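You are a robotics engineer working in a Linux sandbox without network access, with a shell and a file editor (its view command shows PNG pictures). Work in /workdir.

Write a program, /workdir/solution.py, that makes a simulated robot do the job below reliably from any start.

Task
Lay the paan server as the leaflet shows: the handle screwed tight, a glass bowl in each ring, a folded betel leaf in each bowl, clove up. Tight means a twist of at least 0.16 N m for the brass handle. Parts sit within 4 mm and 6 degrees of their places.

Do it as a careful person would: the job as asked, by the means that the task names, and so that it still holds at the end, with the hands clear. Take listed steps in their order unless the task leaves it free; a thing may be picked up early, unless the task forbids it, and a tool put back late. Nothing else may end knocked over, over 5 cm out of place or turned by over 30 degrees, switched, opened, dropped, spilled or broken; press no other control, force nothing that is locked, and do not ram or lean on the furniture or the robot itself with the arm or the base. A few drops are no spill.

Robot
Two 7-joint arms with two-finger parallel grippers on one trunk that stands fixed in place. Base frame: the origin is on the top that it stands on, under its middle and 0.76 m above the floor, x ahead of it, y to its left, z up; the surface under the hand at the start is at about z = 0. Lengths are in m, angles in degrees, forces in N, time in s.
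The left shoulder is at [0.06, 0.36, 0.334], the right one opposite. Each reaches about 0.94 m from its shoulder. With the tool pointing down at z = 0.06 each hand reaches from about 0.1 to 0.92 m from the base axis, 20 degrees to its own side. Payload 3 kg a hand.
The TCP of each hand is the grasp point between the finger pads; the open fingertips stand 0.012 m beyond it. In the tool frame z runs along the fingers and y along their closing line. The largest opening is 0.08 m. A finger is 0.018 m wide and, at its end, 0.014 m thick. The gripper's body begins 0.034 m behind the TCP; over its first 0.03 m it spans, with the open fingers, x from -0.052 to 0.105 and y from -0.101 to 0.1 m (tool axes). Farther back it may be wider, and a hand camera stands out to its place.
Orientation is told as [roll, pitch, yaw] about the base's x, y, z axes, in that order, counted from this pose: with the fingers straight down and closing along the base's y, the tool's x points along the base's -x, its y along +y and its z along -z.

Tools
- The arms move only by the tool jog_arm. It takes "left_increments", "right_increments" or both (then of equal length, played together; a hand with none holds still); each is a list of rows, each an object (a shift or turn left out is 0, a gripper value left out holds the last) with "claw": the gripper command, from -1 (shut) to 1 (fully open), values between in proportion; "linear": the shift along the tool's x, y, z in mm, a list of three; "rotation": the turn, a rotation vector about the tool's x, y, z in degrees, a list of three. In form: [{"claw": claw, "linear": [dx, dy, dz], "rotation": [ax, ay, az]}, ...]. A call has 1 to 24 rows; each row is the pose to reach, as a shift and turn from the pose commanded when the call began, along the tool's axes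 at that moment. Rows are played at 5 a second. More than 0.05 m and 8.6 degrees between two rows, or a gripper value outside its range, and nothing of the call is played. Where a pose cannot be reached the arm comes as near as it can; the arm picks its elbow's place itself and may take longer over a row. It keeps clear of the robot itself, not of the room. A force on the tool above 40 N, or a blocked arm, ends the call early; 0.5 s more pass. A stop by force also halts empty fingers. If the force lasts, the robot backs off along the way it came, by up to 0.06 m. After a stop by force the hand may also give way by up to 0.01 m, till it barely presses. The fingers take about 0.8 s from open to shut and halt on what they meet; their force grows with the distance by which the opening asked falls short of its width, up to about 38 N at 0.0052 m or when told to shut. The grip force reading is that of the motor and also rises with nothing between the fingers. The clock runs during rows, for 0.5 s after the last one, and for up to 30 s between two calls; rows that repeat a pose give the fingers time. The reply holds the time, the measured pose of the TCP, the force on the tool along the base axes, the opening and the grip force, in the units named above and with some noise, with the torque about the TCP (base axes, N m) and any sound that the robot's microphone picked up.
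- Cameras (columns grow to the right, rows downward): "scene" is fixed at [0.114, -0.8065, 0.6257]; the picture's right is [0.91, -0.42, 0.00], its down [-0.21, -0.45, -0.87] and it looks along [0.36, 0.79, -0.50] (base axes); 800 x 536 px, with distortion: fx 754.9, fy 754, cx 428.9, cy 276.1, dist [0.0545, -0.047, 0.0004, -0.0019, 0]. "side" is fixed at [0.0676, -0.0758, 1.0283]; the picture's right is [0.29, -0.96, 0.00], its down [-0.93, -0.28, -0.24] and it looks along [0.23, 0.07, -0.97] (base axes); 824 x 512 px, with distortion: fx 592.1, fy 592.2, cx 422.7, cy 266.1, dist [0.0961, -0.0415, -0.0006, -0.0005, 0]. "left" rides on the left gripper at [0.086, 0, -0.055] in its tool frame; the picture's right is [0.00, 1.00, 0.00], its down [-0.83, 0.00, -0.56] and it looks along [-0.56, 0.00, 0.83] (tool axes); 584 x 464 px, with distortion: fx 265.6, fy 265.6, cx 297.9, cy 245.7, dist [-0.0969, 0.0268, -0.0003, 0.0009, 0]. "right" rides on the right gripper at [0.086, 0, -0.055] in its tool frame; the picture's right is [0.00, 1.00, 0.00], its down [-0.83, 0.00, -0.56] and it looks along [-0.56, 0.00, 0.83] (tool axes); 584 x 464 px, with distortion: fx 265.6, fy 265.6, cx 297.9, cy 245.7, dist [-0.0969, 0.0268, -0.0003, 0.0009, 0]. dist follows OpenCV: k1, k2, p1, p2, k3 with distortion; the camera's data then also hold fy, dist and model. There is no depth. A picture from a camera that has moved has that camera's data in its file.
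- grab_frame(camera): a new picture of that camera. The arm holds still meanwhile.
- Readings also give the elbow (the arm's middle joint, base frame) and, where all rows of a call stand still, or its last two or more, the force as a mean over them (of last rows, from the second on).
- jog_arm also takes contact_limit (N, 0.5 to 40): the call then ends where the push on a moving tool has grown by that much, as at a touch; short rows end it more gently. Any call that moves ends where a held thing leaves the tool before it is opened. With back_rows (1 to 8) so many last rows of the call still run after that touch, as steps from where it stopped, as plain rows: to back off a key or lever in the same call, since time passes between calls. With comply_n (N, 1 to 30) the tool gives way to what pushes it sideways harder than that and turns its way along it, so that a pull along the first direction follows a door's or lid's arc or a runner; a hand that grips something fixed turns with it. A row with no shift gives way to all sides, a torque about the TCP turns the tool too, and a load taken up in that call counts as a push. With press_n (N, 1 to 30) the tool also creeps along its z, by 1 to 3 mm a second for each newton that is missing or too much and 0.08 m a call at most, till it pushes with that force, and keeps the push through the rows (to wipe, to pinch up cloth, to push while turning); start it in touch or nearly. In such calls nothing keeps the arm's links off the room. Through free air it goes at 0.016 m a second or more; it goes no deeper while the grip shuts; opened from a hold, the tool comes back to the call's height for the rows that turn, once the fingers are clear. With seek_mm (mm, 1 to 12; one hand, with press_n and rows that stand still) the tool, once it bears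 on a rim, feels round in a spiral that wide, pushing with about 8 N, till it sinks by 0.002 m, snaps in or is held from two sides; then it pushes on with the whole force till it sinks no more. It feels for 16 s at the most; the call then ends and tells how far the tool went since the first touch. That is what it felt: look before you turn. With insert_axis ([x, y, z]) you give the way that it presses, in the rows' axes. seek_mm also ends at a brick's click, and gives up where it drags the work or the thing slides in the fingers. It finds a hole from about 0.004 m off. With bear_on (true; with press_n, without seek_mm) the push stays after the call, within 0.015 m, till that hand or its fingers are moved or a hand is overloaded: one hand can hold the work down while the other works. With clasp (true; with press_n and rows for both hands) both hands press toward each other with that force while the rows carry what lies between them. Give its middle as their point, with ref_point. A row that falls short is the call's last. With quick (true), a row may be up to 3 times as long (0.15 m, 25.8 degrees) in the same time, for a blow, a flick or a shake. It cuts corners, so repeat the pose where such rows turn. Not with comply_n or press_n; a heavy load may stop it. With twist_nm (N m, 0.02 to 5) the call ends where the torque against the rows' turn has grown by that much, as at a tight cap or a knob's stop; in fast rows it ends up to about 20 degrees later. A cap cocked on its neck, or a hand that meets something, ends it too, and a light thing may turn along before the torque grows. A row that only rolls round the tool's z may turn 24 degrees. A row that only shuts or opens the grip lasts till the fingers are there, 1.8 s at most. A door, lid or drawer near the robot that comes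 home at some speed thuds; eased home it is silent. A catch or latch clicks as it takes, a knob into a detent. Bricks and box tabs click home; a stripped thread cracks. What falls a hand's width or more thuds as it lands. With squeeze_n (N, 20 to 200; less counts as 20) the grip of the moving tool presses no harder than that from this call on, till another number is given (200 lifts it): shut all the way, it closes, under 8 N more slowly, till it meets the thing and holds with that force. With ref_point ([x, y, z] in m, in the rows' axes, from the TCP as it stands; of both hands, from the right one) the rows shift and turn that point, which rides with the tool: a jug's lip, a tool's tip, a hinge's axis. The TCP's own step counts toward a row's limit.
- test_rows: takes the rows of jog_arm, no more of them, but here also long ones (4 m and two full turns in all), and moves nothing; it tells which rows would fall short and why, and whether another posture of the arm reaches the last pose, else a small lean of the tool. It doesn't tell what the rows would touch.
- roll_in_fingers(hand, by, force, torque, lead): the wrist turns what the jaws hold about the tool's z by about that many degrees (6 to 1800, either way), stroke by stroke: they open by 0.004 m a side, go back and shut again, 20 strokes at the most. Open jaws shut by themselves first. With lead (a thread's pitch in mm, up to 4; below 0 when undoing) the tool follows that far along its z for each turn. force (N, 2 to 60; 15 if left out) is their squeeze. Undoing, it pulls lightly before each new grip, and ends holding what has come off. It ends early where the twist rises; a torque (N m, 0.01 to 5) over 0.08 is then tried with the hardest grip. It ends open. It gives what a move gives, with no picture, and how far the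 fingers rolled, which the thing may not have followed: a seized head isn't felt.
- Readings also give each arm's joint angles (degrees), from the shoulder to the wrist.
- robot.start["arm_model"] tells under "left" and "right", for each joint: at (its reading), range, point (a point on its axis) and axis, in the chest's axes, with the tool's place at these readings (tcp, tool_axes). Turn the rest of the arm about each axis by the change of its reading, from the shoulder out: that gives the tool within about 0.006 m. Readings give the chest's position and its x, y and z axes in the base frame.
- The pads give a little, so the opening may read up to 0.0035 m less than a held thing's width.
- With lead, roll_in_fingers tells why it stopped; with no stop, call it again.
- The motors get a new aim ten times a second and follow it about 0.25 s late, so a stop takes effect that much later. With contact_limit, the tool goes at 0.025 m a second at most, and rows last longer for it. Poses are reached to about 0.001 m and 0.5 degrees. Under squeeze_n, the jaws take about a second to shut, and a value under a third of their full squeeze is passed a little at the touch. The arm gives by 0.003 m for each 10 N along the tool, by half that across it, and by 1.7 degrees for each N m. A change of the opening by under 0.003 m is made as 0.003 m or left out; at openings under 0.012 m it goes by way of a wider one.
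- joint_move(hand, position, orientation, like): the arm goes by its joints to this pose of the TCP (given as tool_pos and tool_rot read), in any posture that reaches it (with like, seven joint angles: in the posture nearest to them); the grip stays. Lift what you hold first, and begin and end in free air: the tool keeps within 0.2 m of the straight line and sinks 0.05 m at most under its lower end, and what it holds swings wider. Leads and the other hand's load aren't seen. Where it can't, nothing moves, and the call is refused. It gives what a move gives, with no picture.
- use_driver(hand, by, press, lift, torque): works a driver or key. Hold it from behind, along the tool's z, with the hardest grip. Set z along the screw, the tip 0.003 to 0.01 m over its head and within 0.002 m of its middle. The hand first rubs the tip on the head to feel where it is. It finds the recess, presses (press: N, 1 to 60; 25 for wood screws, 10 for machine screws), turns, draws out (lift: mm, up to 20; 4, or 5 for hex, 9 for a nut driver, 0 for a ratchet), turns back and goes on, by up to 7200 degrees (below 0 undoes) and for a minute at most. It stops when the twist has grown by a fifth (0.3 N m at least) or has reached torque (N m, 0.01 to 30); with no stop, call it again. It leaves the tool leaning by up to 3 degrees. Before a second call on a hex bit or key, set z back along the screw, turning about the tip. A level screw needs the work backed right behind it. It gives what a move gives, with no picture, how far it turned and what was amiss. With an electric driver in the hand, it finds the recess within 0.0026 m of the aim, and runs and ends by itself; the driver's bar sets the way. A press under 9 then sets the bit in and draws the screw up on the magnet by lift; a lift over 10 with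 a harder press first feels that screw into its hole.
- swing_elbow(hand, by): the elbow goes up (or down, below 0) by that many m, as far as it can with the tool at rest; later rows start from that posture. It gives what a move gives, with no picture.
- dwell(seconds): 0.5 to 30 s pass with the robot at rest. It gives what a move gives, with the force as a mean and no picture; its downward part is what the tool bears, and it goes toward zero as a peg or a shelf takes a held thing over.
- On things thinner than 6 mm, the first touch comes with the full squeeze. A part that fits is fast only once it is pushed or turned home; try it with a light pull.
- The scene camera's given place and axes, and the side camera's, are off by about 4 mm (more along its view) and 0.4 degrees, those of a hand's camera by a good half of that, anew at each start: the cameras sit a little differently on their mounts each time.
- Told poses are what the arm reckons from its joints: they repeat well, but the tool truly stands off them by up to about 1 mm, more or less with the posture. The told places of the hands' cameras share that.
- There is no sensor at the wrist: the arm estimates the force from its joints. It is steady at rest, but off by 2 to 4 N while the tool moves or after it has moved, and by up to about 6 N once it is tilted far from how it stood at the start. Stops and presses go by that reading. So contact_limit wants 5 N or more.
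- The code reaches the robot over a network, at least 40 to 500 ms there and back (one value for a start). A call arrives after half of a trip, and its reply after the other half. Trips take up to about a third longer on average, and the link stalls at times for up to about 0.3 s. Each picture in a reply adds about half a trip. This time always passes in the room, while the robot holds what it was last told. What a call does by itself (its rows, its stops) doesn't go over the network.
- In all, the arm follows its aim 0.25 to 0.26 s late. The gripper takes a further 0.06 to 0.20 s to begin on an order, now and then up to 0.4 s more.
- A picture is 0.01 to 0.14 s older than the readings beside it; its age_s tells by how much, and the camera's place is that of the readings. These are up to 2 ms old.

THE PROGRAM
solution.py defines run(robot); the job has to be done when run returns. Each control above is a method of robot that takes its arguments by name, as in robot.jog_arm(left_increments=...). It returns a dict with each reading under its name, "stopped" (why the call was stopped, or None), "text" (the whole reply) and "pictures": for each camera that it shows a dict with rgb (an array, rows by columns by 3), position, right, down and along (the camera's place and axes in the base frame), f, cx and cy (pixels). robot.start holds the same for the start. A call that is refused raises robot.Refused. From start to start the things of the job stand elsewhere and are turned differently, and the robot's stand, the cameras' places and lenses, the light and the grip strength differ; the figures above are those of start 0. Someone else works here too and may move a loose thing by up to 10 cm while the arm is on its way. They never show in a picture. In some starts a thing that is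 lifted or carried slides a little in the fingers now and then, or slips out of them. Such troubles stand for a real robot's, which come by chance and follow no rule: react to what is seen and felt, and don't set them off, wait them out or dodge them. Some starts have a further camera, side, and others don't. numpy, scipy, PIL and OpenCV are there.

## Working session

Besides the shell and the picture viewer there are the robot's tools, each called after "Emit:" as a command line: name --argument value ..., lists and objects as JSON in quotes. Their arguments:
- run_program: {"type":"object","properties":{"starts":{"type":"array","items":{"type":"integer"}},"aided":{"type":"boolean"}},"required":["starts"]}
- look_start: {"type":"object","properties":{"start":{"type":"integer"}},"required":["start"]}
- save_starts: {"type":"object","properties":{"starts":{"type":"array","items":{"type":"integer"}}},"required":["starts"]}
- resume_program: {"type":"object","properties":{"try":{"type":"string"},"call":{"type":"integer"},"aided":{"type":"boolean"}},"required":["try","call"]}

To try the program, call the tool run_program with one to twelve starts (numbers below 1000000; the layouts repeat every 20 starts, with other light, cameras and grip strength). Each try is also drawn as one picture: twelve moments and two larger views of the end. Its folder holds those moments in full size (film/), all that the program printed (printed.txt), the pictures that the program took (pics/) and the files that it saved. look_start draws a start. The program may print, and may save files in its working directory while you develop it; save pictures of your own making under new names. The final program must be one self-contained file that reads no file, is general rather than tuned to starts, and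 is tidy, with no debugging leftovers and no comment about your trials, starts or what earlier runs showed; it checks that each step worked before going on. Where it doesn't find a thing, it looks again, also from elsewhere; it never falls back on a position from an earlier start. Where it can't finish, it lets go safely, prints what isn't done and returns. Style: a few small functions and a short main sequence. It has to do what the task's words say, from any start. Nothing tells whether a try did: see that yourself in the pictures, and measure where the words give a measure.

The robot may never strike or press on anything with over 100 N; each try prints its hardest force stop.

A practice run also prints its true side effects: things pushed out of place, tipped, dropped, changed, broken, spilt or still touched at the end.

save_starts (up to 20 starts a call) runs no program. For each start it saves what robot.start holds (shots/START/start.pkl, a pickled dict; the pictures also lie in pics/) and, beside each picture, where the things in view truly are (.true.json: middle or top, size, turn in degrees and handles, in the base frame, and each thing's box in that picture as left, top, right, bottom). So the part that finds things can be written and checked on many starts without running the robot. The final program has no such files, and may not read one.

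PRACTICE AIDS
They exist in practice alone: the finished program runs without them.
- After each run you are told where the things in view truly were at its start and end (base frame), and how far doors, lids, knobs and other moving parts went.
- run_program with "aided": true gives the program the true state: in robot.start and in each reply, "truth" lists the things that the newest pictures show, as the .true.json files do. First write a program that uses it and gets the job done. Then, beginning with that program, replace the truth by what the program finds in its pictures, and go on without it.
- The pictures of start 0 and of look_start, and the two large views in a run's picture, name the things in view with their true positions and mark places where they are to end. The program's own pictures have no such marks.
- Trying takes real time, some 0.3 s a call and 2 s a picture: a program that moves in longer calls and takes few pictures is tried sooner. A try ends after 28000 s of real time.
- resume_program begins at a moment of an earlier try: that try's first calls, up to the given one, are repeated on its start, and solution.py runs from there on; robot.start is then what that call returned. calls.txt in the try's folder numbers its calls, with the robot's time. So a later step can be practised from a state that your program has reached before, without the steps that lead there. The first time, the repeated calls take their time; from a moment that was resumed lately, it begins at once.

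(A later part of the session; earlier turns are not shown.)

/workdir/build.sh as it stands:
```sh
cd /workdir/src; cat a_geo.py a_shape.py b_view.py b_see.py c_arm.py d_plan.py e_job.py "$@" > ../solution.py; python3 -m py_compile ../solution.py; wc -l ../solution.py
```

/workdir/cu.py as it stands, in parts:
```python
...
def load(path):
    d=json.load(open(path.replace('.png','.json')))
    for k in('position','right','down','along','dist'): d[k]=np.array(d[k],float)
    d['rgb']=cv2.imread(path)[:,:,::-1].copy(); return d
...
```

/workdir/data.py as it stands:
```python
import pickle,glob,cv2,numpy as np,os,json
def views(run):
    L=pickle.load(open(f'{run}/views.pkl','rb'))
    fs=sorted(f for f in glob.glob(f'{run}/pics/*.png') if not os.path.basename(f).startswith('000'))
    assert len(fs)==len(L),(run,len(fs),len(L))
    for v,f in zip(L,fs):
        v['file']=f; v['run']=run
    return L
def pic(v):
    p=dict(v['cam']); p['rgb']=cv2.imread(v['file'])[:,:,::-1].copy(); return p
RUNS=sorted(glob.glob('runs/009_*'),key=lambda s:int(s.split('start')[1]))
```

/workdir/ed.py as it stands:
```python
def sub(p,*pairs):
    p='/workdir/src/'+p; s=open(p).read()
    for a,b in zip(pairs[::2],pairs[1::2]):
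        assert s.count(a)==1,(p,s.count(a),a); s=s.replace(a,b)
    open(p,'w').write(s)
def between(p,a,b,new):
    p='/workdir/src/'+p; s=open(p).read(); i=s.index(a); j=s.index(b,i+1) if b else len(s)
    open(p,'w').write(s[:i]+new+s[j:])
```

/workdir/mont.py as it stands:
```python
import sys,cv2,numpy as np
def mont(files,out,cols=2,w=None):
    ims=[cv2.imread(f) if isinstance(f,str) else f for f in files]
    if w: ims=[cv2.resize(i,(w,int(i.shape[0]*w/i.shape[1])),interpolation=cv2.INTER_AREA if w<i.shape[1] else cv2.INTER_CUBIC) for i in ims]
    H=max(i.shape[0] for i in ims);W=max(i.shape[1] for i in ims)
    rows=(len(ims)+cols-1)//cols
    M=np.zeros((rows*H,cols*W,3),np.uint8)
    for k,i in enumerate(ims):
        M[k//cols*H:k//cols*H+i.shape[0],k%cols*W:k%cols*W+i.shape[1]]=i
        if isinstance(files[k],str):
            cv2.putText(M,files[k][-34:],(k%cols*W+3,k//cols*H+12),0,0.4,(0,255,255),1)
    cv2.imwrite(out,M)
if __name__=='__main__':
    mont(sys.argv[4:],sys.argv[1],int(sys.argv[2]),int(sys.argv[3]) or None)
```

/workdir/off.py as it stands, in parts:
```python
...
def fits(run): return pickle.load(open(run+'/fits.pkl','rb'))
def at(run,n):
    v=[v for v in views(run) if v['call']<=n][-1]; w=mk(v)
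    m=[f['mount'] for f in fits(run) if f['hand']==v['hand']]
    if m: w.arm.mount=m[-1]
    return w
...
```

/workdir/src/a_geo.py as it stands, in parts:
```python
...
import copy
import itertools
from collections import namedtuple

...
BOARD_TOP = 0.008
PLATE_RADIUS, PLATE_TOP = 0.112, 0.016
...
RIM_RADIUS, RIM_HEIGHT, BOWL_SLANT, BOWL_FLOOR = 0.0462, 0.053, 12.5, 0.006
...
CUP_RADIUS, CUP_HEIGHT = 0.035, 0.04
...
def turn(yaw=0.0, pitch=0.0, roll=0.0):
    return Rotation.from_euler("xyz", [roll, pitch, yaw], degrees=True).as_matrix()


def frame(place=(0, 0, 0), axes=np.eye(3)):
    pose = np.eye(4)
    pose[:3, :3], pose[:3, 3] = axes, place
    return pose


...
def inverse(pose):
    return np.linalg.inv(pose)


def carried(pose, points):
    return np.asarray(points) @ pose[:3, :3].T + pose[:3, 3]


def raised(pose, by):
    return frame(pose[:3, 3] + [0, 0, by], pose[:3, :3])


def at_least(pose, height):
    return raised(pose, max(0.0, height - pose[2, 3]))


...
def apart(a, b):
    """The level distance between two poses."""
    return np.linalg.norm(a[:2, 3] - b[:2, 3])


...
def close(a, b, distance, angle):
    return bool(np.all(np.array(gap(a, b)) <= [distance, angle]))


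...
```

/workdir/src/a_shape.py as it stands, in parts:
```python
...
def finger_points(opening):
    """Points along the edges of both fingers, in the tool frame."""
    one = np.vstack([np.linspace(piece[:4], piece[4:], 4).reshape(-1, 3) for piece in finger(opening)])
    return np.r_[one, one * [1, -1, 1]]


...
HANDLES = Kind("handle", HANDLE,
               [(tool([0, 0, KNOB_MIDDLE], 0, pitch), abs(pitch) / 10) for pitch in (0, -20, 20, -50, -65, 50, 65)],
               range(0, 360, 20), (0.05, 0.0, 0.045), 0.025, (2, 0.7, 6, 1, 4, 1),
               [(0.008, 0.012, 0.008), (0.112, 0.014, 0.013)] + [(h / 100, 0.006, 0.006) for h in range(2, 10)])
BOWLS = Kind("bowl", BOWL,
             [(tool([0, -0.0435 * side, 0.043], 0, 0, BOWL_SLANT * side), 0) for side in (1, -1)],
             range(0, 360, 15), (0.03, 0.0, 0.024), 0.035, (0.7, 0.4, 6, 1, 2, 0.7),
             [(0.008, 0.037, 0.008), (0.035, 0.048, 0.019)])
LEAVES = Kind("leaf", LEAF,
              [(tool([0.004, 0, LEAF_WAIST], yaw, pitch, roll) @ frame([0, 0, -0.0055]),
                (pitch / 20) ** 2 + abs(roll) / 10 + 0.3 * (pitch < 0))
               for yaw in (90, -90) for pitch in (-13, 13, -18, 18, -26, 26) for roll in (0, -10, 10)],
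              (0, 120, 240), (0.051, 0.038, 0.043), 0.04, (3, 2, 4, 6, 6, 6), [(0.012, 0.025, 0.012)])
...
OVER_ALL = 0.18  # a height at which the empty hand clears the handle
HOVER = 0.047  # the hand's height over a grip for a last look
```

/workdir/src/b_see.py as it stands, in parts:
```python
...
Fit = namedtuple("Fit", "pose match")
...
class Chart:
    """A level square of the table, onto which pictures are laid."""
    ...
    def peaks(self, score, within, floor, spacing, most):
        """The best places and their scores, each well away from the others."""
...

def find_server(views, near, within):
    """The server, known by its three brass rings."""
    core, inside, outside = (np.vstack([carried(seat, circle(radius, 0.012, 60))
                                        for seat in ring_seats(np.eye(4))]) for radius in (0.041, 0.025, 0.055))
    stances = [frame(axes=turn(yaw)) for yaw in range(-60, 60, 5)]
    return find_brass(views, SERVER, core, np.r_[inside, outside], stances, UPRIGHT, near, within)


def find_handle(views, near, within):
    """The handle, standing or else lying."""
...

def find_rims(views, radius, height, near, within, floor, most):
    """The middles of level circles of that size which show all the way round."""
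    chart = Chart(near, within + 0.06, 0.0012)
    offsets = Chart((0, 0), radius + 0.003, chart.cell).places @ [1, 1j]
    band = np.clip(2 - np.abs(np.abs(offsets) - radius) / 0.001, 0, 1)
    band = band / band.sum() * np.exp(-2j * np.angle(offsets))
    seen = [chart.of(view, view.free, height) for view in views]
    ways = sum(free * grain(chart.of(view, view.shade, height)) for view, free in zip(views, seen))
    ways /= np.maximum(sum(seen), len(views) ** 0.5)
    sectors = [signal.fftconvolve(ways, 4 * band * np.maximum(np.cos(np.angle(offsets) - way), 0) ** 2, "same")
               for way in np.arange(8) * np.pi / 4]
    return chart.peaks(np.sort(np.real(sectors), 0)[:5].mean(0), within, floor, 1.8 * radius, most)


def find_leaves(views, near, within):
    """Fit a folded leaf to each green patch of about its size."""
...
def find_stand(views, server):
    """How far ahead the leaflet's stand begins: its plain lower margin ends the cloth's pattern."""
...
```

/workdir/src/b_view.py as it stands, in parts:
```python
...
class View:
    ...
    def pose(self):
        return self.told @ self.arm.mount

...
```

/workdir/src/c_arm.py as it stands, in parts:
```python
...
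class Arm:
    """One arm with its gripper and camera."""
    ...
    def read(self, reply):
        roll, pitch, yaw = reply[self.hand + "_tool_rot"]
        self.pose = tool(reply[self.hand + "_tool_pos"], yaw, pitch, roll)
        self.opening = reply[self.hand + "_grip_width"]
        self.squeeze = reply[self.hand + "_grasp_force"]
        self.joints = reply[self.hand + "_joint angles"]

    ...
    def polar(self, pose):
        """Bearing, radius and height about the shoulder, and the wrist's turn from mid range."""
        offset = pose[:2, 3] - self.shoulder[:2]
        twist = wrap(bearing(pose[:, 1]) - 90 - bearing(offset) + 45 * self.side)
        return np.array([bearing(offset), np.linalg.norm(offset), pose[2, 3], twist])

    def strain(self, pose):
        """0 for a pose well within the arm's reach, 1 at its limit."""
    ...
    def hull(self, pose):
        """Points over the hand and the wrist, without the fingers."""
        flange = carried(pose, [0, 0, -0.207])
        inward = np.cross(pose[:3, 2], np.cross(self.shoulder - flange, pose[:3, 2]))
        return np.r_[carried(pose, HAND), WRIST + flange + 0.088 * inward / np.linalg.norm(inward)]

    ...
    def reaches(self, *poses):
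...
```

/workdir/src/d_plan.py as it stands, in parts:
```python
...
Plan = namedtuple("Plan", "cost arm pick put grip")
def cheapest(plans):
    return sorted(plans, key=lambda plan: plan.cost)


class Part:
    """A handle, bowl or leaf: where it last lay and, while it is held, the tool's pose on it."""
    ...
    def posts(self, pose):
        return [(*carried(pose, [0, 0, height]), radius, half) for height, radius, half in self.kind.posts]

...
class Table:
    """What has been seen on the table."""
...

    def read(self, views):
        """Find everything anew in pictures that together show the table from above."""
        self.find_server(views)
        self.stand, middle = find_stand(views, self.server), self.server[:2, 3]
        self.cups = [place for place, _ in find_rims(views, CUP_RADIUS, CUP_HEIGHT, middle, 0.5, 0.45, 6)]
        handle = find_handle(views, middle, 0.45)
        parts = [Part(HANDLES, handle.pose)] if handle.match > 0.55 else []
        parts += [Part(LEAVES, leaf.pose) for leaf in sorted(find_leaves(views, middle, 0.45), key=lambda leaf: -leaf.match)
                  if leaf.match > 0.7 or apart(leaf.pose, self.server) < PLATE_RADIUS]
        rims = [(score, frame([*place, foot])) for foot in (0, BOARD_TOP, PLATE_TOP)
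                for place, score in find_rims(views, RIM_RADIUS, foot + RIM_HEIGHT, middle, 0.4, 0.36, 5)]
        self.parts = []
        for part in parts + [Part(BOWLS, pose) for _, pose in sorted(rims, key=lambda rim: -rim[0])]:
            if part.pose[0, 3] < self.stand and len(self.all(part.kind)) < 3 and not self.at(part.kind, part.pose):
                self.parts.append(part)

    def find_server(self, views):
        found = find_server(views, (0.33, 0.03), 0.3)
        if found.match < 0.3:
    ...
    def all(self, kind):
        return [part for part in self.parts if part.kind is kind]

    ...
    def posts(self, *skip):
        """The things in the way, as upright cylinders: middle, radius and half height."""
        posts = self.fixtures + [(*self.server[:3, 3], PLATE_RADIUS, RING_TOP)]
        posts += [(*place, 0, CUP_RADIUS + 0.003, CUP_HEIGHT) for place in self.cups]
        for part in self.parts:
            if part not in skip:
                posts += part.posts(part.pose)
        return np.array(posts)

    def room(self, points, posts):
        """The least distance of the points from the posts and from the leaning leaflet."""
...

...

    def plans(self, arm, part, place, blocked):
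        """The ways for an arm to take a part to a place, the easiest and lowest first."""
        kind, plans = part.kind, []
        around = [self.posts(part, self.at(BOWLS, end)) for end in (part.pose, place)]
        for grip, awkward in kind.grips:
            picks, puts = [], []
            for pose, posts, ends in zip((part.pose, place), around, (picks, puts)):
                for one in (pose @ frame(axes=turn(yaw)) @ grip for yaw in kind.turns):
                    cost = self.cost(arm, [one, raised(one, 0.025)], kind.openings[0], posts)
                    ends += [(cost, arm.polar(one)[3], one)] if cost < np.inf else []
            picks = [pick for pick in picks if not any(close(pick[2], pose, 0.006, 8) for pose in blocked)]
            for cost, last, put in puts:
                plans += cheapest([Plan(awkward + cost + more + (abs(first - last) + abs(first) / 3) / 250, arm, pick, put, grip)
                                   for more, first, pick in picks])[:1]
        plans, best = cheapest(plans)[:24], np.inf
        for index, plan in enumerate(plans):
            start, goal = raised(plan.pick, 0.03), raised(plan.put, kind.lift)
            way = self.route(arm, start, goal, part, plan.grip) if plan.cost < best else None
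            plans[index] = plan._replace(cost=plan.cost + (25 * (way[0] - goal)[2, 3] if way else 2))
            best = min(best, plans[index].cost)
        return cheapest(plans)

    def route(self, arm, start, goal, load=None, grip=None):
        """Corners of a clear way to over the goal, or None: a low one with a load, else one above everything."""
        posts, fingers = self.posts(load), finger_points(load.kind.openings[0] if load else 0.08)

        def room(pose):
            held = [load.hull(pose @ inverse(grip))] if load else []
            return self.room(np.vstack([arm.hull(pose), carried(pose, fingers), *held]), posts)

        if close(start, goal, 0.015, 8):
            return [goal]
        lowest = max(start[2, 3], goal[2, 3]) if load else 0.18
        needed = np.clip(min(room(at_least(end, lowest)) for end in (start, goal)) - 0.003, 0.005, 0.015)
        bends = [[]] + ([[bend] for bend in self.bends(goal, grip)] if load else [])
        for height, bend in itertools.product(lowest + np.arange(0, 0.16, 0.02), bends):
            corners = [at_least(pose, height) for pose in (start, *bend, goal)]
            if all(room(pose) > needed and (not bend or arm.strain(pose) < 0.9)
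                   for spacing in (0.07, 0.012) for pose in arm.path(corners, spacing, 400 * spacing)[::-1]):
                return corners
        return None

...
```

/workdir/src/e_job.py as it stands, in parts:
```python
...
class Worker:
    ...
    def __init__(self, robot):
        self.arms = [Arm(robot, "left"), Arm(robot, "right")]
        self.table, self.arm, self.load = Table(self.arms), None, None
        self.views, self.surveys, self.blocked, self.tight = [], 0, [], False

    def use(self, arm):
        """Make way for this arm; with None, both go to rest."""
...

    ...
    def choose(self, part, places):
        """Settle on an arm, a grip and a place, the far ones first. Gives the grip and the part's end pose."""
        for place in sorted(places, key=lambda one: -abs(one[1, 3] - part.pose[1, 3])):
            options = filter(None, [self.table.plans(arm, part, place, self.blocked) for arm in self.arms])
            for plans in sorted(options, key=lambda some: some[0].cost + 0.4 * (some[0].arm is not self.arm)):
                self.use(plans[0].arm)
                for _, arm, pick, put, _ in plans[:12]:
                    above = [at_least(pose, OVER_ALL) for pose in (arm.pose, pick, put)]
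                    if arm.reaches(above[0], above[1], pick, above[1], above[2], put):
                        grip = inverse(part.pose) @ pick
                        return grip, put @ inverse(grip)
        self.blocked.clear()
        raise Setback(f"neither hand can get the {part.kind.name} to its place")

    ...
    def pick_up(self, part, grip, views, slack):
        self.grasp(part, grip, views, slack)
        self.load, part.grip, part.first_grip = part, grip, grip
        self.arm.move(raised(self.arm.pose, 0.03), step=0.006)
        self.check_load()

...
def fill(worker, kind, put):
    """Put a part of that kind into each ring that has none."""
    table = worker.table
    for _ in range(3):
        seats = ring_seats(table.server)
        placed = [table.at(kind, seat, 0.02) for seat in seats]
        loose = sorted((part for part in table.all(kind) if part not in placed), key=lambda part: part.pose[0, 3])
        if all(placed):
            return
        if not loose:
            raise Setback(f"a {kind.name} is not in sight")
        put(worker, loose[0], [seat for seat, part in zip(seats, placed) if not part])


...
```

```bash
cd /workdir; cat > lg.sh <<'E'
# compact log: lg.sh run [maxlines]
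grep -v "seat_bowls\|check_server\|pick_up\|grasp . 1\|fingers rolled" runs/$1/printed.txt | sed 's/stopped in row/row/; s/ hand would fall short//; s/; \(another\|no clear\) posture.*//' | cut -c1-${3:-170} | head -${2:-70}
E
sh lg.sh 015_start41 62; echo; sh lg.sh 015_start33 75 | tail -n 45
```

```text
 fit 15 calibrate l 5 m0.91 server [254   4   0] t0.1 err [-0.9 -0.7  0.2] T0
 fit 32 calibrate r 5 m0.90 server [253   5   0] t0.1 err [-1.6 -0.  -0.4] T0
 survey 32 7.7s stand 0.496 cups 6 [('h', 419, -188, 9, 0), ('l', 340, -193, 9, 5), ('l', 137, -154, 5, 19), ('l', 265, -182, 8, 3), ('b', 423, 199, 8, 0), ('b', 187, 200
 fit 36 grasp r 5 m1.00 handle [ 418 -188    8] t0.3 err [-1.4  0.  -0.2] T0
 grip 39 r 0.0 -> 0.0272 43.9 [ 0.4186 -0.188   0.1205] [0.1, 0.5, 59.9] [-0.3, 0.2, 0.5]
 fit 42 held r 1 m0.96 handle [ 417 -189   39] t0.4 err [-2.1 -0.2  1.9] T1
 fit 44 held r 1 m0.81 handle [255   5  49] t0.5 err [-1.2 -1.   1.7] T1
   stop 46 row 8 (right hand): the force on the to rows 8 from [0.2545, 0.0046, 0.1591] [1.6, -1.4, -2.8] to [0.255, 0.0044, 0.1364] [-1.2, -0.3, -3.5] 0.027 43.5
 grip 47 r 0.045 -> 0.0451 0.0 [0.2542 0.0049 0.1366] [0.0, -0.2, 99.7] [-0.6, -0.1, -1.6]
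 fit 49 screw_on_handle r 1 m1.00 handle [254   4  25] t0.2 err [-1.4 -0.6  0.2] T0
 fit 55 screw_on_handle r 1 m1.00 handle [253   5  19] t0.0 err [-1.6 -0.5 -0. ] T0
 fit 60 grasp r 5 m0.83 bowl [186 200   9] t0.4 err [-1.   0.1  0.5] T0
 grip 63 r 0.0 -> 0.0042 44.3 [0.2158 0.1694 0.052 ] [13.0, 0.5, 44.5] [1.0, -0.9, 0.0]
 fit 66 held r 1 m0.74 bowl [185 200  40] t0.0 err [-1.4 -0.5  1.5] T1
 fit 69 held r 1 m0.70 bowl [221 -50  52] t0.4 err [-0.7  0.1  3.2] T1
   stop 71 row 10 (right hand): the force on the t rows 11 from [0.1912, -0.0192, 0.0925] [0.6, 0.0, -2.2] to [0.1921, -0.0196, 0.0604] [0.3, 1.9, -2.1] 0.0042 43.9
 grip 72 r 0.024 -> 0.0242 0.0 [ 0.192  -0.0195  0.0604] [12.7, 0.9, -135.0] [0.1, 1.7, -0.9]
 fit 74 seat_bowl r 1 m0.83 bowl [222 -51  16] t0.0 err [-1.  -1.2  0.3] T0
 fit 78 grasp r 5 m0.84 bowl [304 199   9] t0.0 err [-0.7 -0.6  1.4] T0
 grip 81 r 0.0 -> 0.0034 43.8 [0.326  0.2363 0.0522] [12.6, -0.3, 149.9] [-0.3, 0.0, -0.1]
 fit 84 held r 1 m0.80 bowl [305 200  40] t1.0 err [ 0.3 -0.7  1.9] T1
 fit 86 held r 1 m0.58 bowl [317   5  52] t1.4 err [0.1 0.3 3.3] T0
   stop 88 row 10 (right hand): the force on the t rows 11 from [0.3462, 0.0357, 0.0918] [0.2, 0.6, -3.4] to [0.3478, 0.0354, 0.0597] [-0.5, 0.0, 0.2] 0.0034 44.3
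 grip 89 r 0.024 -> 0.0243 0.1 [0.3478 0.0354 0.0597] [13.5, -0.3, 135.2] [-0.4, 0.2, -0.2]
 fit 91 seat_bowl r 1 m0.93 bowl [315   4  16] t0.0 err [-1.5 -0.9  0.4] T0
 fit 95 grasp r 5 m0.92 bowl [422 200   9] t0.4 err [-1.1 -0.2  0.5] T0
 grip 98 r 0.0 -> 0.0043 44.3 [0.3838 0.2217 0.0525] [-13.0, -0.5, 59.9] [2.1, 1.0, 1.9]
 fit 101 held r 1 m0.77 bowl [422 200  36] t0.8 err [ 0.9 -0.1  0.3] T1
 fit 103 held r 1 m0.74 bowl [222  59  49] t1.2 err [ 1.   0.1 -0.8] T2
   stop 105 row 11 (right hand): the force on the t rows 11 from [0.18, 0.0705, 0.0974] [1.6, 0.4, -1.9] to [0.18, 0.0703, 0.0613] [-1.0, 0.4, 0.6] 0.0043 43.9
 grip 106 r 0.024 -> 0.0243 0.1 [0.18   0.0703 0.0613] [-12.8, -1.2, 75.0] [-0.5, 0.3, 0.2]
 fit 108 seat_bowl r 1 m0.61 bowl [220  60  16] t0.0 err [-2.1 -0.5  0. ] T0
 fit 125 lay_leaf l 2 m0.97 leaf [ 138 -153    6] t19.1 err [-0.3 -0.1  1.7] T21 y0.1
 clove 125 True yaw 56.0 leaf [ 138 -153    6] t19.1 err [-0.3 -0.1  1.7] T21 y0.1
   test: left: row 3, 5, 7 (row 3: the arm would meet the other arm; short by 0.016 m and 14.0 degrees
   test: left: row 3, 4, 5, 6, 7 (row 3: the arm would meet the other arm; short by 0.02 m and 16.0 degrees
   test: left: row 3, 5, 6, 7 (row 3: the arm would meet the other arm; short by 0.018 m and 17.0 degrees
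 fit 132 grasp l 3 m0.91 leaf [ 138 -153    6] t19.2 err [-0.2 -0.1  1.5] T21 y-0.6
 grip 135 l 0.038 -> 0.0382 1.0 [ 0.1298 -0.152   0.0208] [9.2, -9.9, -100.3] [0.0, 1.4, 2.7]
 fit 138 held l 1 m0.35 leaf [ 138 -157   35] t21.9 err [ 0.8 -2.   0. ] T21 y-0.5
 fit 141 held l 1 m0.46 leaf [221  59  87] t1.2 err [ 0.1 -1.1  1.3] T2 y-0.6
 grip 144 l 0.043 -> 0.0434 0.0 [0.2203 0.0623 0.0639] [-10.0, -13.0, -120.4] [-0.4, -0.2, 2.5]
 fit 153 lay_leaf l 2 m0.99 leaf [ 264 -182    9] t3.0 err [-0.5 -1.   1.3] T0 y-0.3
 clove 153 True yaw 101.7 leaf [ 264 -182    9] t3.0 err [-0.5 -1.   1.3] T0 y-0.3
 fit 157 grasp l 3 m0.99 leaf [ 265 -182    9] t0.6 err [-0.3 -0.6  1.7] T0 y-0.3
 grip 160 l 0.038 -> 0.0384 1.6 [ 0.2612 -0.1835  0.0262] [0.8, 18.2, 131.9] [-0.7, 1.4, 1.7]
 fit 163 held l 1 m0.81 leaf [ 265 -181   38] t0.8 err [-0.3  0.5  0.6] T0 y-1.8
 fit 166 held l 1 m0.81 leaf [315   4  88] t0.9 err [ 0.6 -0.9  1.7] T1 y-2.9
 grip 169 l 0.043 -> 0.0434 0.1 [0.3202 0.0052 0.068 ] [1.9, 17.3, -57.7] [0.5, -0.3, 0.2]
 fit 179 lay_leaf l 2 m1.00 leaf [ 339 -194   10] t4.1 err [-0.7 -0.6  2.6] T0 y-0.4
 clove 179 True yaw 28.6 leaf [ 339 -194   10] t4.1 err [-0.7 -0.6  2.6] T0 y-0.4
 fit 183 grasp l 3 m0.99 leaf [ 339 -194   10] t3.4 err [-0.7 -0.6  2.4] T0 y-0.6
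 grip 186 l 0.038 -> 0.0382 1.8 [ 0.3453 -0.194   0.0274] [-2.9, 20.2, -62.9] [1.4, -0.7, 3.4]
 fit 189 held l 1 m0.85 leaf [ 339 -196   36] t4.1 err [ 0.1 -2.  -1.4] T0 y-2.1
 fit 191 held l 1 m0.82 leaf [221 -49  88] t1.6 err [ 0.6 -1.2  0.1] T4 y-2.8
 grip 194 l 0.043 -> 0.0434 0.1 [ 0.2257 -0.0493  0.068 ] [1.4, 18.2, -57.6] [0.8, 0.9, 2.4]
 clove 203 True yaw 32.0 leaf [318   5  22] t0.9 err [ 0.2 -0.4  1.5] T0 y-0.0
 clove 215 True yaw 28.6 leaf [217  58  22] t1.8 err [-0.8 -0.   1.5] T0 y0.6
Setback: neither hand can get the leaf to its place
 survey 226 7.7s stand 0.496 cups 6 [('h', 255, 5, 21, 0), ('l', 318, 5, 22, 4), ('l', 219, 57, 22, 4), ('l', 219, -50, 22, 8), ('b', 317, 4, 16, 0), ('b', 222, -51, 16, 
 clove 240 True yaw 32.6 leaf [318   5  22] t1.3 err [ 0.2 -0.5  1.4] T0 y0.6
 clove 250 True yaw 28.4 leaf [217  58  22] t1.6 err [-0.7 -0.   1.5] T0 y0.4

 grip 118 r 0.0 -> 0.0037 34.6 [0.1839 0.1394 0.0532] [-12.4, -0.4, 135.1] [0.2, 0.1, 1.4]
 fit 121 held r 1 m0.74 bowl [212 171  37] t1.3 err [-0.2  1.7  1.2] T2
 fit 124 held r 1 m0.71 bowl [223 -50  52] t1.0 err [1.2 0.8 2.1] T2
   stop 126 row 10 (right hand): the force on the t rows 11 from [0.1921, -0.0186, 0.0946] [-0.1, -0.5, -0.1] to [0.1913, -0.0184, 0.0613] [0.0, -1.4, 0.0] 0.0037 33.9
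 grip 127 r 0.024 -> 0.0238 0.1 [ 0.1913 -0.0184  0.0613] [-12.7, 1.4, 44.6] [0.4, -1.5, 0.0]
 fit 129 seat_bowl r 1 m0.57 bowl [220 -50  16] t0.0 err [-0.8  0.4 -0.1] T0
 fit 133 grasp r 5 m0.81 bowl [306 199  10] t0.8 err [-0.8 -0.   1.8] T0
 grip 136 r 0.0 -> 0.0037 34.2 [0.328  0.2367 0.0521] [13.4, -0.7, 150.0] [0.0, -0.6, 1.2]
 fit 139 held r 1 m0.70 bowl [307 198  40] t0.7 err [ 0.8 -0.4  2.3] T0
 fit 141 held r 1 m0.54 bowl [318   5  51] t0.7 err [0.2 0.3 2.1] T1
   stop 143 row 10 (right hand): the force on the t rows 11 from [0.3471, 0.0351, 0.0933] [-0.5, 0.1, -1.5] to [0.3474, 0.0354, 0.0599] [0.0, 0.1, -0.1] 0.0037 34.1
 grip 144 r 0.024 -> 0.0238 0.1 [0.3475 0.0355 0.06  ] [13.5, -1.4, 134.8] [0.1, 0.1, 1.2]
 fit 146 seat_bowl r 1 m0.79 bowl [315   5  16] t0.0 err [-0.6 -0.   0.5] T0
 fit 150 grasp r 5 m0.87 bowl [422 199   9] t0.6 err [-1.  -0.5  1.2] T0
 grip 153 r 0.0 -> 0.0044 34.0 [0.3854 0.2221 0.0539] [-12.5, 0.2, 59.7] [-1.1, -1.0, 1.6]
 fit 156 held r 1 m0.74 bowl [422 199  36] t1.1 err [ 1.4 -0.4 -0.4] T2
 fit 158 held r 1 m0.72 bowl [223  58  51] t0.3 err [ 1.7 -0.5 -0.6] T2
   stop 160 row 11 (right hand): the force on the t rows 11 from [0.1795, 0.0707, 0.0973] [0.2, -0.9, -1.7] to [0.1804, 0.0709, 0.0623] [-1.2, -0.8, -2.0] 0.0044 33.7
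 grip 161 r 0.024 -> 0.0241 0.1 [0.1803 0.0711 0.0623] [-12.6, -1.0, 74.9] [-1.5, -0.7, -0.6]
 fit 163 seat_bowl r 1 m0.62 bowl [221  61  16] t0.0 err [-1.  -0.4  0. ] T0
   test: left: row 9, 10 (row 9: the arm would meet the other arm; short by 0.047 m and 3.0 degrees
   test: left: row 9 (row 9: the arm would meet the other arm; short by 0.015 m and 1.0 degrees
 fit 179 lay_leaf l 1 m0.95 leaf [ 139 -245    8] t26.4 err [1.9 1.  2.7] T27 y-0.8
 clove 179 True yaw 56.2 leaf [ 139 -245    8] t26.4 err [1.9 1.  2.7] T27 y-0.8
Setback: neither hand can get the leaf to its place
 survey 190 7.4s stand 0.506 cups 6 [('h', 255, 5, 20, 0), ('l', 325, -191, 9, 2), ('l', 139, -244, 8, 27), ('l', 437, -50, 0, 7), ('b', 221, -50, 16, 0), ('b', 316, 5, 1
   test: left: row 9, 10 (row 9: the arm would meet the other arm; short by 0.044 m and 3.0 degrees
   test: left: row 9 (row 9: the arm would meet the other arm; short by 0.011 m and 1.0 degrees
 fit 205 lay_leaf l 1 m0.95 leaf [ 140 -244    9] t28.0 err [2.4 1.8 4.4] T27 y0.8
 clove 205 True yaw 57.8 leaf [ 140 -244    9] t28.0 err [2.4 1.8 4.4] T27 y0.8
Setback: neither hand can get the leaf to its place
 survey 216 7.2s stand 0.507 cups 6 [('h', 255, 5, 20, 0), ('l', 325, -191, 8, 3), ('l', 139, -245, 8, 30), ('l', 438, -50, 0, 10), ('b', 316, 5, 16, 0), ('b', 221, -51, 
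   test: left: row 9, 10 (row 9: the arm would meet the other arm; short by 0.044 m and 3.0 degrees
   test: left: row 9 (row 9: the arm would meet the other arm; short by 0.008 m and 1.0 degrees
 fit 232 lay_leaf l 1 m0.95 leaf [ 139 -244    9] t27.1 err [2.3 1.6 3.6] T27 y-1.1
 clove 232 True yaw 55.9 leaf [ 139 -244    9] t27.1 err [2.3 1.6 3.6] T27 y-1.1
Setback: neither hand can get the leaf to its place
 survey 243 7.8s stand 0.506 cups 6 [('h', 255, 5, 20, 0), ('l', 140, -244, 9, 30), ('l', 325, -190, 9, 4), ('l', 437, -50, 0, 7), ('b', 221, -51, 16, 0), ('b', 316, 5, 1
   test: left: row 9, 10 (row 9: the arm would meet the other arm; short by 0.042 m and 3.0 degrees
   test: left: row 9 (row 9: the arm would meet the other arm; short by 0.007 m and 1.0 degrees
 fit 258 lay_leaf l 1 m0.95 leaf [ 139 -244    9] t27.3 err [2.5 1.7 4.2] T27 y-0.4
 clove 258 True yaw 56.6 leaf [ 139 -244    9] t27.3 err [2.5 1.7 4.2] T27 y-0.4
Setback: neither hand can get the leaf to its place
 survey 269 8.1s stand 0.507 cups 6 [('h', 255, 5, 19, 0), ('l', 325, -189, 8, 8), ('l', 138, -245, 7, 26), ('l', 437, -50, 0, 7), ('b', 221, -51, 16, 0), ('b', 316, 3, 1
   test: left: row 9, 10 (row 9: the arm would meet the other arm; short by 0.044 m and 3.0 degrees
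```

```bash
cd /workdir; sh lg.sh 015_start33 30 | cut -c1-200; cat >> off.py <<'E'
for _f in ('c_arm','d_plan'): exec(compile(open(f'src/{_f}.py').read(),f'src/{_f}.py','exec'),globals())
class _R:
    start=pickle.load(open('shots/0/start.pkl','rb')); Refused=Exception
ARMS=[Arm(_R,'left'),Arm(_R,'right')]
def table(run,n):
    vs=[v for v in views(run) if v['call']<=n and v['stack'][-2]=='survey'][-4:]
    T=Table(ARMS); W=[at(run,v['call']) for v in vs]; T.read(W); T.W=W; return T
E
cat > t14.py <<'E'
from off import *
T=table('runs/015_start41',226); print('cups',np.round(T.cups,3).tolist())
print([(np.round(p,3).tolist(),round(s,2)) for p,s in find_rims(T.W, CUP_RADIUS, CUP_HEIGHT, T.server[:2,3], 0.5, 0.3, 9)])
run='runs/015_start33';T=table(run,353); print([(np.round(p,3).tolist(),round(s,2)) for p,s in find_rims(T.W, CUP_RADIUS, CUP_HEIGHT, T.server[:2,3], 0.5, 0.3, 9)])
leaf=min(T.all(LEAVES),key=lambda p:p.pose[0,3]); leaf.pose=[f for f in fits(run) if f['n']==371][0]['pose']; print(leaf.pose)
arm=ARMS[0];posts=T.posts(leaf)
out=[]
for g,c in LEAVES.grips:
    for k in LEAVES.turns:
        P=leaf.pose@frame(axes=turn(k))@g
        h=arm.hull(P);f=carried(P,finger_points(0.051))
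        out.append((round(T.room(np.r_[h,f],posts),3),round(arm.strain(P),2),round(f[:,2].min(),4),round(h[:,2].min(),3),np.round(P[:3,2],2).tolist(),round(arm.polar(P)[3])))
for o in sorted(out)[::-1][:25]: print(*o)
cv2.imwrite('v/a.png',np.hstack([at(run,371).bgr,T.W[1].bgr]))
E
python3 t14.py
```

```text
 fit 14 calibrate l 5 m0.94 server [254   4   0] t0.1 err [-1.1 -0.6  0.2] T0
 fit 31 calibrate r 5 m0.94 server [254   5   0] t0.1 err [-0.9  0.3 -0.1] T0
 survey 31 8.1s stand 0.506 cups 6 [('h', 404, -186, 8, 0), ('l', 325, -190, 8, 3), ('l', 139, -240, 9, 27), ('l', 438, -49, 1, 10), ('b', 187, 200, 8, 0), ('b', 423, 199
 fit 35 grasp r 5 m1.00 handle [ 404 -186    8] t0.2 err [-0.5 -0.6 -0.2] T0
 grip 38 r 0.0 -> 0.0272 33.6 [ 0.4053 -0.1851  0.1203] [0.4, 0.3, 79.9] [-1.5, -0.1, 1.1]
 fit 41 held r 1 m0.96 handle [ 404 -186   40] t0.3 err [-0.8 -0.8  2.1] T0
   stop 42 row 4 (right hand): the held thing left rows 14 from [0.4046, -0.1851, 0.1498] [-0.7, -0.6, -2.9] to [0.385, -0.1403, 0.1592] [-0.4, -1.7, 0.5] 0.0 25.7
Setback: the right hand did not get there (row 4 (right hand): the held thing left the tool; the commanded pose is now the measured one)
 fit 44 held r 1 m0.00 handle [ 384 -141   62] t0.4 err [-19.6  45.6  53.8] T1
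the handle is not in the fingers
 survey 56 6.7s stand 0.506 cups 6 [('h', 404, -187, 8, 0), ('l', 326, -190, 9, 5), ('l', 139, -245, 7, 29), ('l', 438, -50, 1, 8), ('b', 187, 200, 8, 0), ('b', 423, 199,
 fit 60 grasp l 5 m0.99 handle [ 404 -187    9] t0.3 err [-0.4  0.   0. ] T0
 grip 63 l 0.0 -> 0.0272 34.3 [ 0.405  -0.1872  0.1211] [0.2, -0.6, -99.9] [0.4, -0.8, -0.8]
 fit 66 held l 1 m0.96 handle [ 404 -186   39] t0.2 err [-0.6  0.8  1.8] T0
 fit 69 held l 1 m0.95 handle [254   4  49] t0.2 err [-0.6 -0.1  2.1] T0
   stop 71 row 8 (left hand): the force on the too rows 8 from [0.2537, 0.0042, 0.1604] [-0.8, 0.0, -2.7] to [0.2546, 0.0044, 0.1372] [2.1, -3.3, -3.9] 0.0272 34.6
 grip 72 l 0.045 -> 0.0452 0.0 [0.2545 0.0043 0.1372] [0.4, -0.7, -99.8] [-0.6, -2.0, 0.3]
 fit 74 screw_on_handle l 1 m1.00 handle [254   5  25] t0.0 err [-0.9 -0.5  0.1] T0
 fit 80 screw_on_handle l 1 m0.97 handle [254   5  20] t0.0 err [-0.7 -0.5  0.1] T0
   test: right: row 13, 14, 15 (row 13: the arm would meet the robot's body; short by 0.015 m and 100.0 degrees
 fit 88 grasp r 5 m0.88 bowl [187 200   9] t0.5 err [0.1 0.2 1.4] T0
 grip 91 r 0.0 -> 0.0044 33.7 [0.2171 0.1692 0.0529] [13.0, 0.4, 45.1] [-1.1, -0.1, 2.7]
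 fit 94 held r 1 m0.93 bowl [186 202  31] t1.2 err [0.4 0.4 2. ] T1
   stop 95 row 4 (right hand): the held thing left rows 22 from [0.2177, 0.1695, 0.0822] [-0.9, 0.6, -2.7] to [0.2173, 0.1686, 0.1598] [-1.6, 0.0, -0.5] 0.0 24.8
Setback: the right hand did not get there (row 4 (right hand): the held thing left the tool; the commanded pose is now the measured one)
 fit 97 held r 1 m0.39 bowl [185 200 121] t0.9 err [-30.3  30.5 113.2] T0
the bowl is not in the fingers
 survey 107 8.0s stand 0.506 cups 6 [('h', 255, 5, 20, 0), ('l', 325, -191, 9, 2), ('l', 139, -245, 8, 30), ('l', 438, -50, 1, 9), ('b', 214, 170, 8, 0), ('b', 422, 199, 
   test: right: row 9, 10, 11, 12, 13, 14 (row 9: the arm would meet the other arm; short by 0.051 m and 128.0 degrees
 fit 115 grasp r 5 m0.86 bowl [214 170   8] t0.4 err [-0.8  0.   0.5] T0
cups [[0.361, -0.383], [0.332, -0.297], [0.415, -0.304], [0.316, 0.004], [0.221, 0.059], [0.223, -0.052]]
[([0.361, -0.383], np.float64(0.81)), ([0.332, -0.297], np.float64(0.71)), ([0.415, -0.304], np.float64(0.7)), ([0.316, 0.004], np.float64(0.64)), ([0.221, 0.059], np.float64(0.62)), ([0.223, -0.052], np.float64(0.55)), ([0.539, -0.058], np.float64(0.42)), ([0.517, 0.005], np.float64(0.37)), ([0.518, 0.137], np.float64(0.32))]
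[([0.36, -0.383], np.float64(0.79)), ([0.334, -0.297], np.float64(0.77)), ([0.318, 0.006], np.float64(0.7)), ([0.415, -0.304], np.float64(0.68)), ([0.22, 0.06], np.float64(0.66)), ([0.222, -0.053], np.float64(0.57)), ([0.547, -0.059], np.float64(0.45)), ([0.528, 0.003], np.float64(0.45)), ([0.531, 0.139], np.float64(0.37))]
[[ 0.46 -0.85 -0.24  0.14]
 [ 0.76  0.52 -0.39 -0.25]
 [ 0.45 -0.    0.89  0.01]
 [ 0.    0.    0.    1.  ]]
-0.003 1.06 0.0055 0.047 [0.05, -0.04, -1.0] 34
-0.003 1.05 0.0057 0.048 [-0.06, 0.03, -1.0] -20
-0.007 1.09 -0.0009 0.03 [-0.15, 0.17, -0.97] -21
-0.009 1.06 -0.0071 0.011 [-0.23, 0.31, -0.92] -21
-0.01 1.12 -0.0011 0.029 [0.23, -0.05, -0.97] 34
-0.014 1.12 -0.0073 0.01 [0.39, -0.07, -0.92] 35
-0.024 1.26 -0.0076 0.009 [-0.12, 0.39, -0.92] -19
-0.03 1.24 0.0051 0.046 [0.06, 0.1, -0.99] -22
-0.031 1.25 0.005 0.046 [0.06, 0.1, -0.99] 35
-0.033 1.32 -0.0078 0.009 [0.4, 0.07, -0.91] 33
-0.036 1.25 0.005 0.046 [0.06, 0.1, -0.99] -145
-0.037 1.3 -0.0015 0.028 [-0.03, 0.25, -0.97] -21
-0.038 1.06 0.0055 0.047 [0.05, -0.04, -1.0] -146
-0.043 1.38 -0.0082 0.007 [-0.04, 0.43, -0.9] -18
-0.043 1.33 -0.0017 0.028 [0.24, 0.08, -0.97] 35
-0.046 1.16 0.0057 0.048 [-0.06, 0.03, -1.0] 160
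-0.048 1.35 0.0042 0.044 [0.07, 0.18, -0.98] 36
-0.048 1.35 0.0042 0.044 [0.07, 0.18, -0.98] -144
-0.048 1.24 0.0051 0.046 [0.06, 0.1, -0.99] 158
-0.051 1.36 0.0044 0.044 [0.13, 0.14, -0.98] 158
-0.051 1.36 0.0044 0.044 [0.13, 0.14, -0.98] -22
-0.051 1.08 -0.004 0.013 [-0.24, 0.43, -0.87] 101
-0.051 1.08 -0.004 0.013 [-0.24, 0.43, -0.87] -79
-0.052 1.45 -0.0084 0.007 [0.4, 0.16, -0.9] 33
-0.052 1.33 -0.0017 0.028 [0.24, 0.08, -0.97] -145
```

View /workdir/v/a.png

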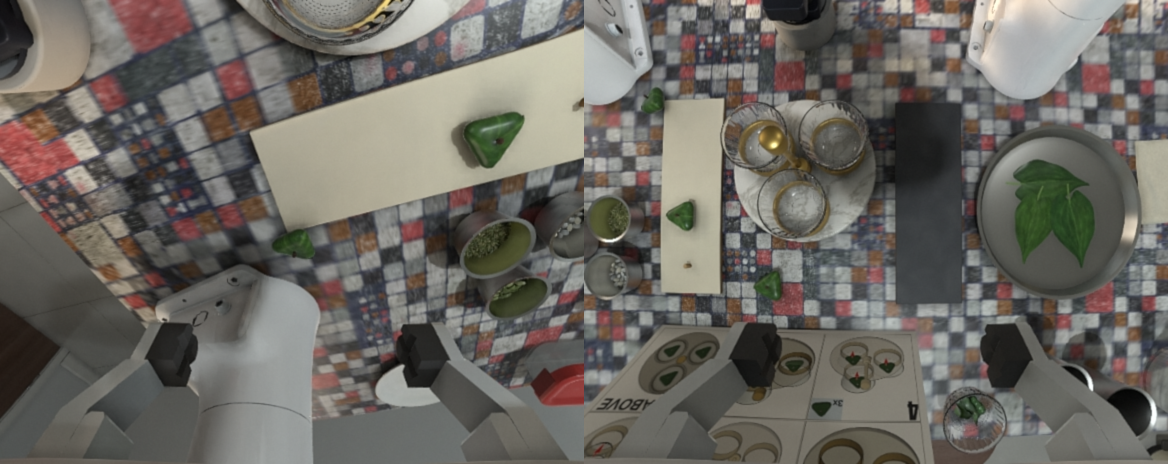

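```bash
cd /workdir; python3 - <<'E'
from ed import *
sub('a_geo.py','import itertools\n','import heapq\nimport itertools\n')
sub('a_shape.py','for yaw in (90, -90) for pitch in (-13, 13, -18, 18, -26, 26) for roll in (0, -10, 10)],','for yaw in (90, -90) for pitch in np.outer((1, -1), (13, 18, 26, 34, 42)).flat\n               for roll in (0, -10, 10)],',
 '(pitch / 20) ** 2 + abs(roll) / 10','abs(pitch) / 12 + abs(roll) / 10')
between('d_plan.py','    def read(','    def find_server','''    def read(self, views):
        """Find everything anew in pictures that together show the table from above."""
        self.find_server(views)
        self.stand, middle = find_stand(views, self.server), self.server[:2, 3]
        handles = [found for found in [find_handle(views, middle, 0.45)] if found.match > 0.55]
        leaves = [found for found in find_leaves(views, middle, 0.45)
                  if found.match > 0.7 or apart(found.pose, self.server) < PLATE_RADIUS]
        bowls = [found for foot in (0, BOARD_TOP, PLATE_TOP)
                 for found in find_rims(views, RIM_RADIUS, foot, RIM_HEIGHT, middle, 0.36)]
        self.parts = []
        for kind, fits in ((HANDLES, handles), (LEAVES, leaves), (BOWLS, bowls)):
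            for pose, _ in sorted(fits, key=lambda found: -found.match):
                if pose[0, 3] < self.stand and len(self.all(kind)) < 3 and not self.at(kind, pose):
                    self.parts.append(Part(kind, pose))
        self.cups = [pose for pose, _ in find_rims(views, CUP_RADIUS, 0, CUP_HEIGHT, middle, 0.45)
                     if apart(pose, self.server) > PLATE_RADIUS and not self.at(BOWLS, pose)]

''')
sub('d_plan.py','[(*place, 0, CUP_RADIUS + 0.003, CUP_HEIGHT) for place in self.cups]','[(*cup[:3, 3], CUP_RADIUS + 0.003, CUP_HEIGHT) for cup in self.cups]')
sub('b_see.py','def find_rims(views, radius, height, near, within, floor, most):','def find_rims(views, radius, foot, tall, near, least):',
'''"""The middles of level circles of that size which show all the way round."""
    chart = Chart(near, within + 0.06, 0.0012)''','''"""Upright vessels of that size on that level, known by a rim that shows all the way round."""
    chart, height = Chart(near, 0.5, 0.0012), foot + tall''',
'''    return chart.peaks(np.sort(np.real(sectors), 0)[:5].mean(0), within, floor, 1.8 * radius, most)''',
'''    peaks = chart.peaks(np.sort(np.real(sectors), 0)[:5].mean(0), 0.44, least, 1.8 * radius, 7)
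    return [Fit(frame([*place, foot]), score) for place, score in peaks]''')
between('d_plan.py','    def plans(','    def route','''    def plans(self, arm, part, place, blocked):
        """The ways for an arm to take a part and set it in a place, leaving out grips that were blocked."""
        kind, plans = part.kind, []

        def ends(pose, grip):
            posts = self.posts(part, self.at(BOWLS, pose))
            for one in (pose @ frame(axes=turn(yaw)) @ grip for yaw in kind.turns):
                cost = self.cost(arm, [one, raised(one, 0.025)], kind.openings[0], posts)
                if cost < np.inf:
                    yield cost, arm.polar(one)[3], one

        for grip, awkward in kind.grips:
            picks = [end for end in ends(part.pose, grip)
                     if not any(close(end[2], pose, 0.006, 8) for pose in blocked)]
            for cost, last, put in ends(place, grip):
                plans += cheapest(Plan(awkward + cost + more + (abs(first - last) + abs(first) / 3) / 250,
                                       arm, pick, put, grip) for more, first, pick in picks)[:1]
        return cheapest(plans)[:20]

    def easiest(self, plans, part):
        """The plans that have a clear way, easy ones with a low way first."""
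        queue = sorted((plan.cost, index, False) for index, plan in enumerate(plans))
        while queue:
            cost, index, routed = heapq.heappop(queue)
            _, arm, pick, put, grip = plans[index]
            goal = raised(put, part.kind.lift)
            if routed:
                yield plans[index]
            elif way := self.route(arm, raised(pick, LIFT), goal, part, grip):
                heapq.heappush(queue, (cost + 30 * (way[0] - goal)[2, 3], index, True))

''')
sub('a_shape.py','HOVER = 0.047','LIFT = 0.03  # how far a part is raised before it is carried\nHOVER = 0.047')
sub('e_job.py','raised(self.arm.pose, 0.03), step=0.006','raised(self.arm.pose, LIFT), step=0.006','put(worker, loose[0], [seat for seat, part in zip(seats, placed) if not part])',
'''part = min(loose, key=lambda one: one.pose[0, 3] + sum(apart(one.pose, pose) < 0.02 for pose in worker.tried) // 2)
        worker.tried.append(part.pose)
        put(worker, part, [seat for seat, filled in zip(seats, placed) if not filled])''',
'loose = sorted((part for part in table.all(kind) if part not in placed), key=lambda part: part.pose[0, 3])','loose = [part for part in table.all(kind) if part not in placed]',
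'self.views, self.surveys, self.blocked, self.tight = [], 0, [], False','self.views, self.surveys, self.tight = [], 0, False\n        self.tried, self.blocked = [], []  # where parts were gone for, and tool poses that failed')
between('e_job.py','            options = filter(None','        self.blocked.clear()','''            plans = [plan._replace(cost=plan.cost + 0.4 * (arm is not self.arm))
                     for arm in self.arms for plan in self.table.plans(arm, part, place, self.blocked)]
            for _, arm, pick, put, _ in self.table.easiest(plans, part):
                self.use(arm)
                above = [at_least(pose, OVER_ALL) for pose in (arm.pose, pick, put)]
                if arm.reaches(above[0], above[1], pick, raised(pick, 0.08), put, above[2]):
                    grip = inverse(part.pose) @ pick
                    return grip, put @ inverse(grip)
''')
E
cat t11.py; python3 -c "
from data import *
for v in views('runs/009_start13'): print(v['call'],v['hand'],v['tag'],v['pos'],v['rot'])"
```

```text
import pickle,json,glob,time
exec(open('solution.py').read().split('# ---- dev only')[0])
from data import *
class R: pass
for s in range(20):
    r=R();r.start=pickle.load(open(f'shots/{s}/start.pkl','rb'))
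    T={}
    for f in glob.glob(f'shots/{s}/**/*.true.json',recursive=True):
        d=json.load(open(f));d=d if isinstance(d,list) else d.get('things',d)
        for t in d:
            if 'yaw' in t: T[t['name'],tuple(t['centre'])]=t
    if os.path.exists(f'runs/009_start{s}'):
        for v in views(f'runs/009_start{s}')[:2]:
            for t in v['truth']:
                if 'yaw' in t and not any(k[0]==t['name'] and np.linalg.norm(np.subtract(k[1],t['centre']))<0.01 for k in T): T[t['name'],tuple(t['centre'])]=t
    T=list(T.values());g=lambda n:[t for t in T if n in t['name']]
    if not g('brass handle') or not g('leaflet'): continue
    w=Worker(r);tb=w.table;tb.server=frame(g('paan server')[0]['centre'][:2]+[0]);tb.stand=g('leaflet')[0]['centre'][0]-0.096
    tb.cups=[t['centre'][:2] for t in T if abs(t.get('size',[0]*3)[2]-0.04)<0.003]
    H=Part(HANDLES,frame(g('brass handle')[0]['centre'][:2]+[.008]))
    B=[Part(BOWLS,frame(t['centre'][:2]+[.008])) for t in g('glass serving bowl')]
    L=[Part(LEAVES,frame(t['centre'][:2]+[.008],turn(t['yaw']))@frame([-.004,0,0])) for t in g('folded betel')]
    B.sort(key=lambda p:p.pose[0,3]);L.sort(key=lambda p:p.pose[0,3]);tb.parts=[H]+B+L;o=f'{s}: ';t0=time.time()
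    def do(p,places):
        global o
        pl=max(places,key=lambda q:abs(q[1,3]-p.pose[1,3]));places[:]=[q for q in places if q is not pl]
        op=[(P[0],a) for a in w.arms if (P:=tb.plans(a,p,pl))]
        if not op: o+=' NONE'+str(p.pose[:2,3].round(2));p.pose=pl;return
        (c,_,pick,put,grip),a=min(op,key=lambda x:x[0][0])
        a.pose=raised(pick,0.03);p.grip=grip;a.opening=0.04 if p.kind is LEAVES else 0.005
        rt=tb.route(a,a.pose,raised(put,p.kind.lift),p,grip)
        o+=' %s%s%.1f/%d/h%d'%(p.kind.name[0],a.hand[0].upper(),c,180-tilt(put),1000*(rt[1]@inverse(grip))[2,3]);p.grip=None;p.pose=pl
    do(H,[raised(tb.server,0.019)]);S=ring_seats(tb.server)
    for b in B: do(b,S)
    S=[raised(x@LEAF_PLACE,.025) for x in ring_seats(tb.server)]
    for b in L: do(b,S)
    print(o,round(time.time()-t0,1))
5 left over [0.3807, 0.2098, 0.3299] [0.3, 34.0, 0.2]
6 right over [0.3803, -0.1496, 0.3304] [-0.2, 33.9, -0.1]
11 left cal [0.2312, 0.002, 0.1768] [-0.1, 10.4, 8.8]
14 left cal [0.2433, 0.0254, 0.1755] [0.1, 9.8, -61.3]
17 left cal [0.27, 0.0218, 0.1755] [-0.1, 10.1, -131.4]
23 left leaf [0.3133, -0.1833, 0.1044] [0.0, -5.3, -18.9]
26 left leaf [0.341, -0.1541, 0.1669] [-0.1, 5.3, -108.8]
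29 left leafhover [0.3292, -0.1893, 0.0598] [-0.2, -11.8, -1.1]
32 left bowlhover [0.4229, 0.1566, 0.0975] [12.5, 0.0, 1.7]
37 right cal [0.2319, 0.009, 0.1759] [0.1, 10.3, -8.1]
40 right cal [0.2441, -0.0163, 0.1762] [-0.1, 9.8, 62.0]
43 right cal [0.2701, -0.0124, 0.1749] [-0.2, 10.2, 131.6]
47 right leaf [0.4306, -0.0479, 0.0984] [0.2, 5.0, -5.2]
50 right leaf [0.4333, -0.0504, 0.0971] [-0.1, 4.9, 84.9]
53 right bowlhover [0.1815, 0.1564, 0.0979] [12.6, 0.1, -8.1]
56 right bowlhover [0.2969, 0.1563, 0.0969] [12.2, 0.1, -9.1]
59 right handlehover [0.4042, -0.1848, 0.1647] [0.2, -0.2, -0.1]
```

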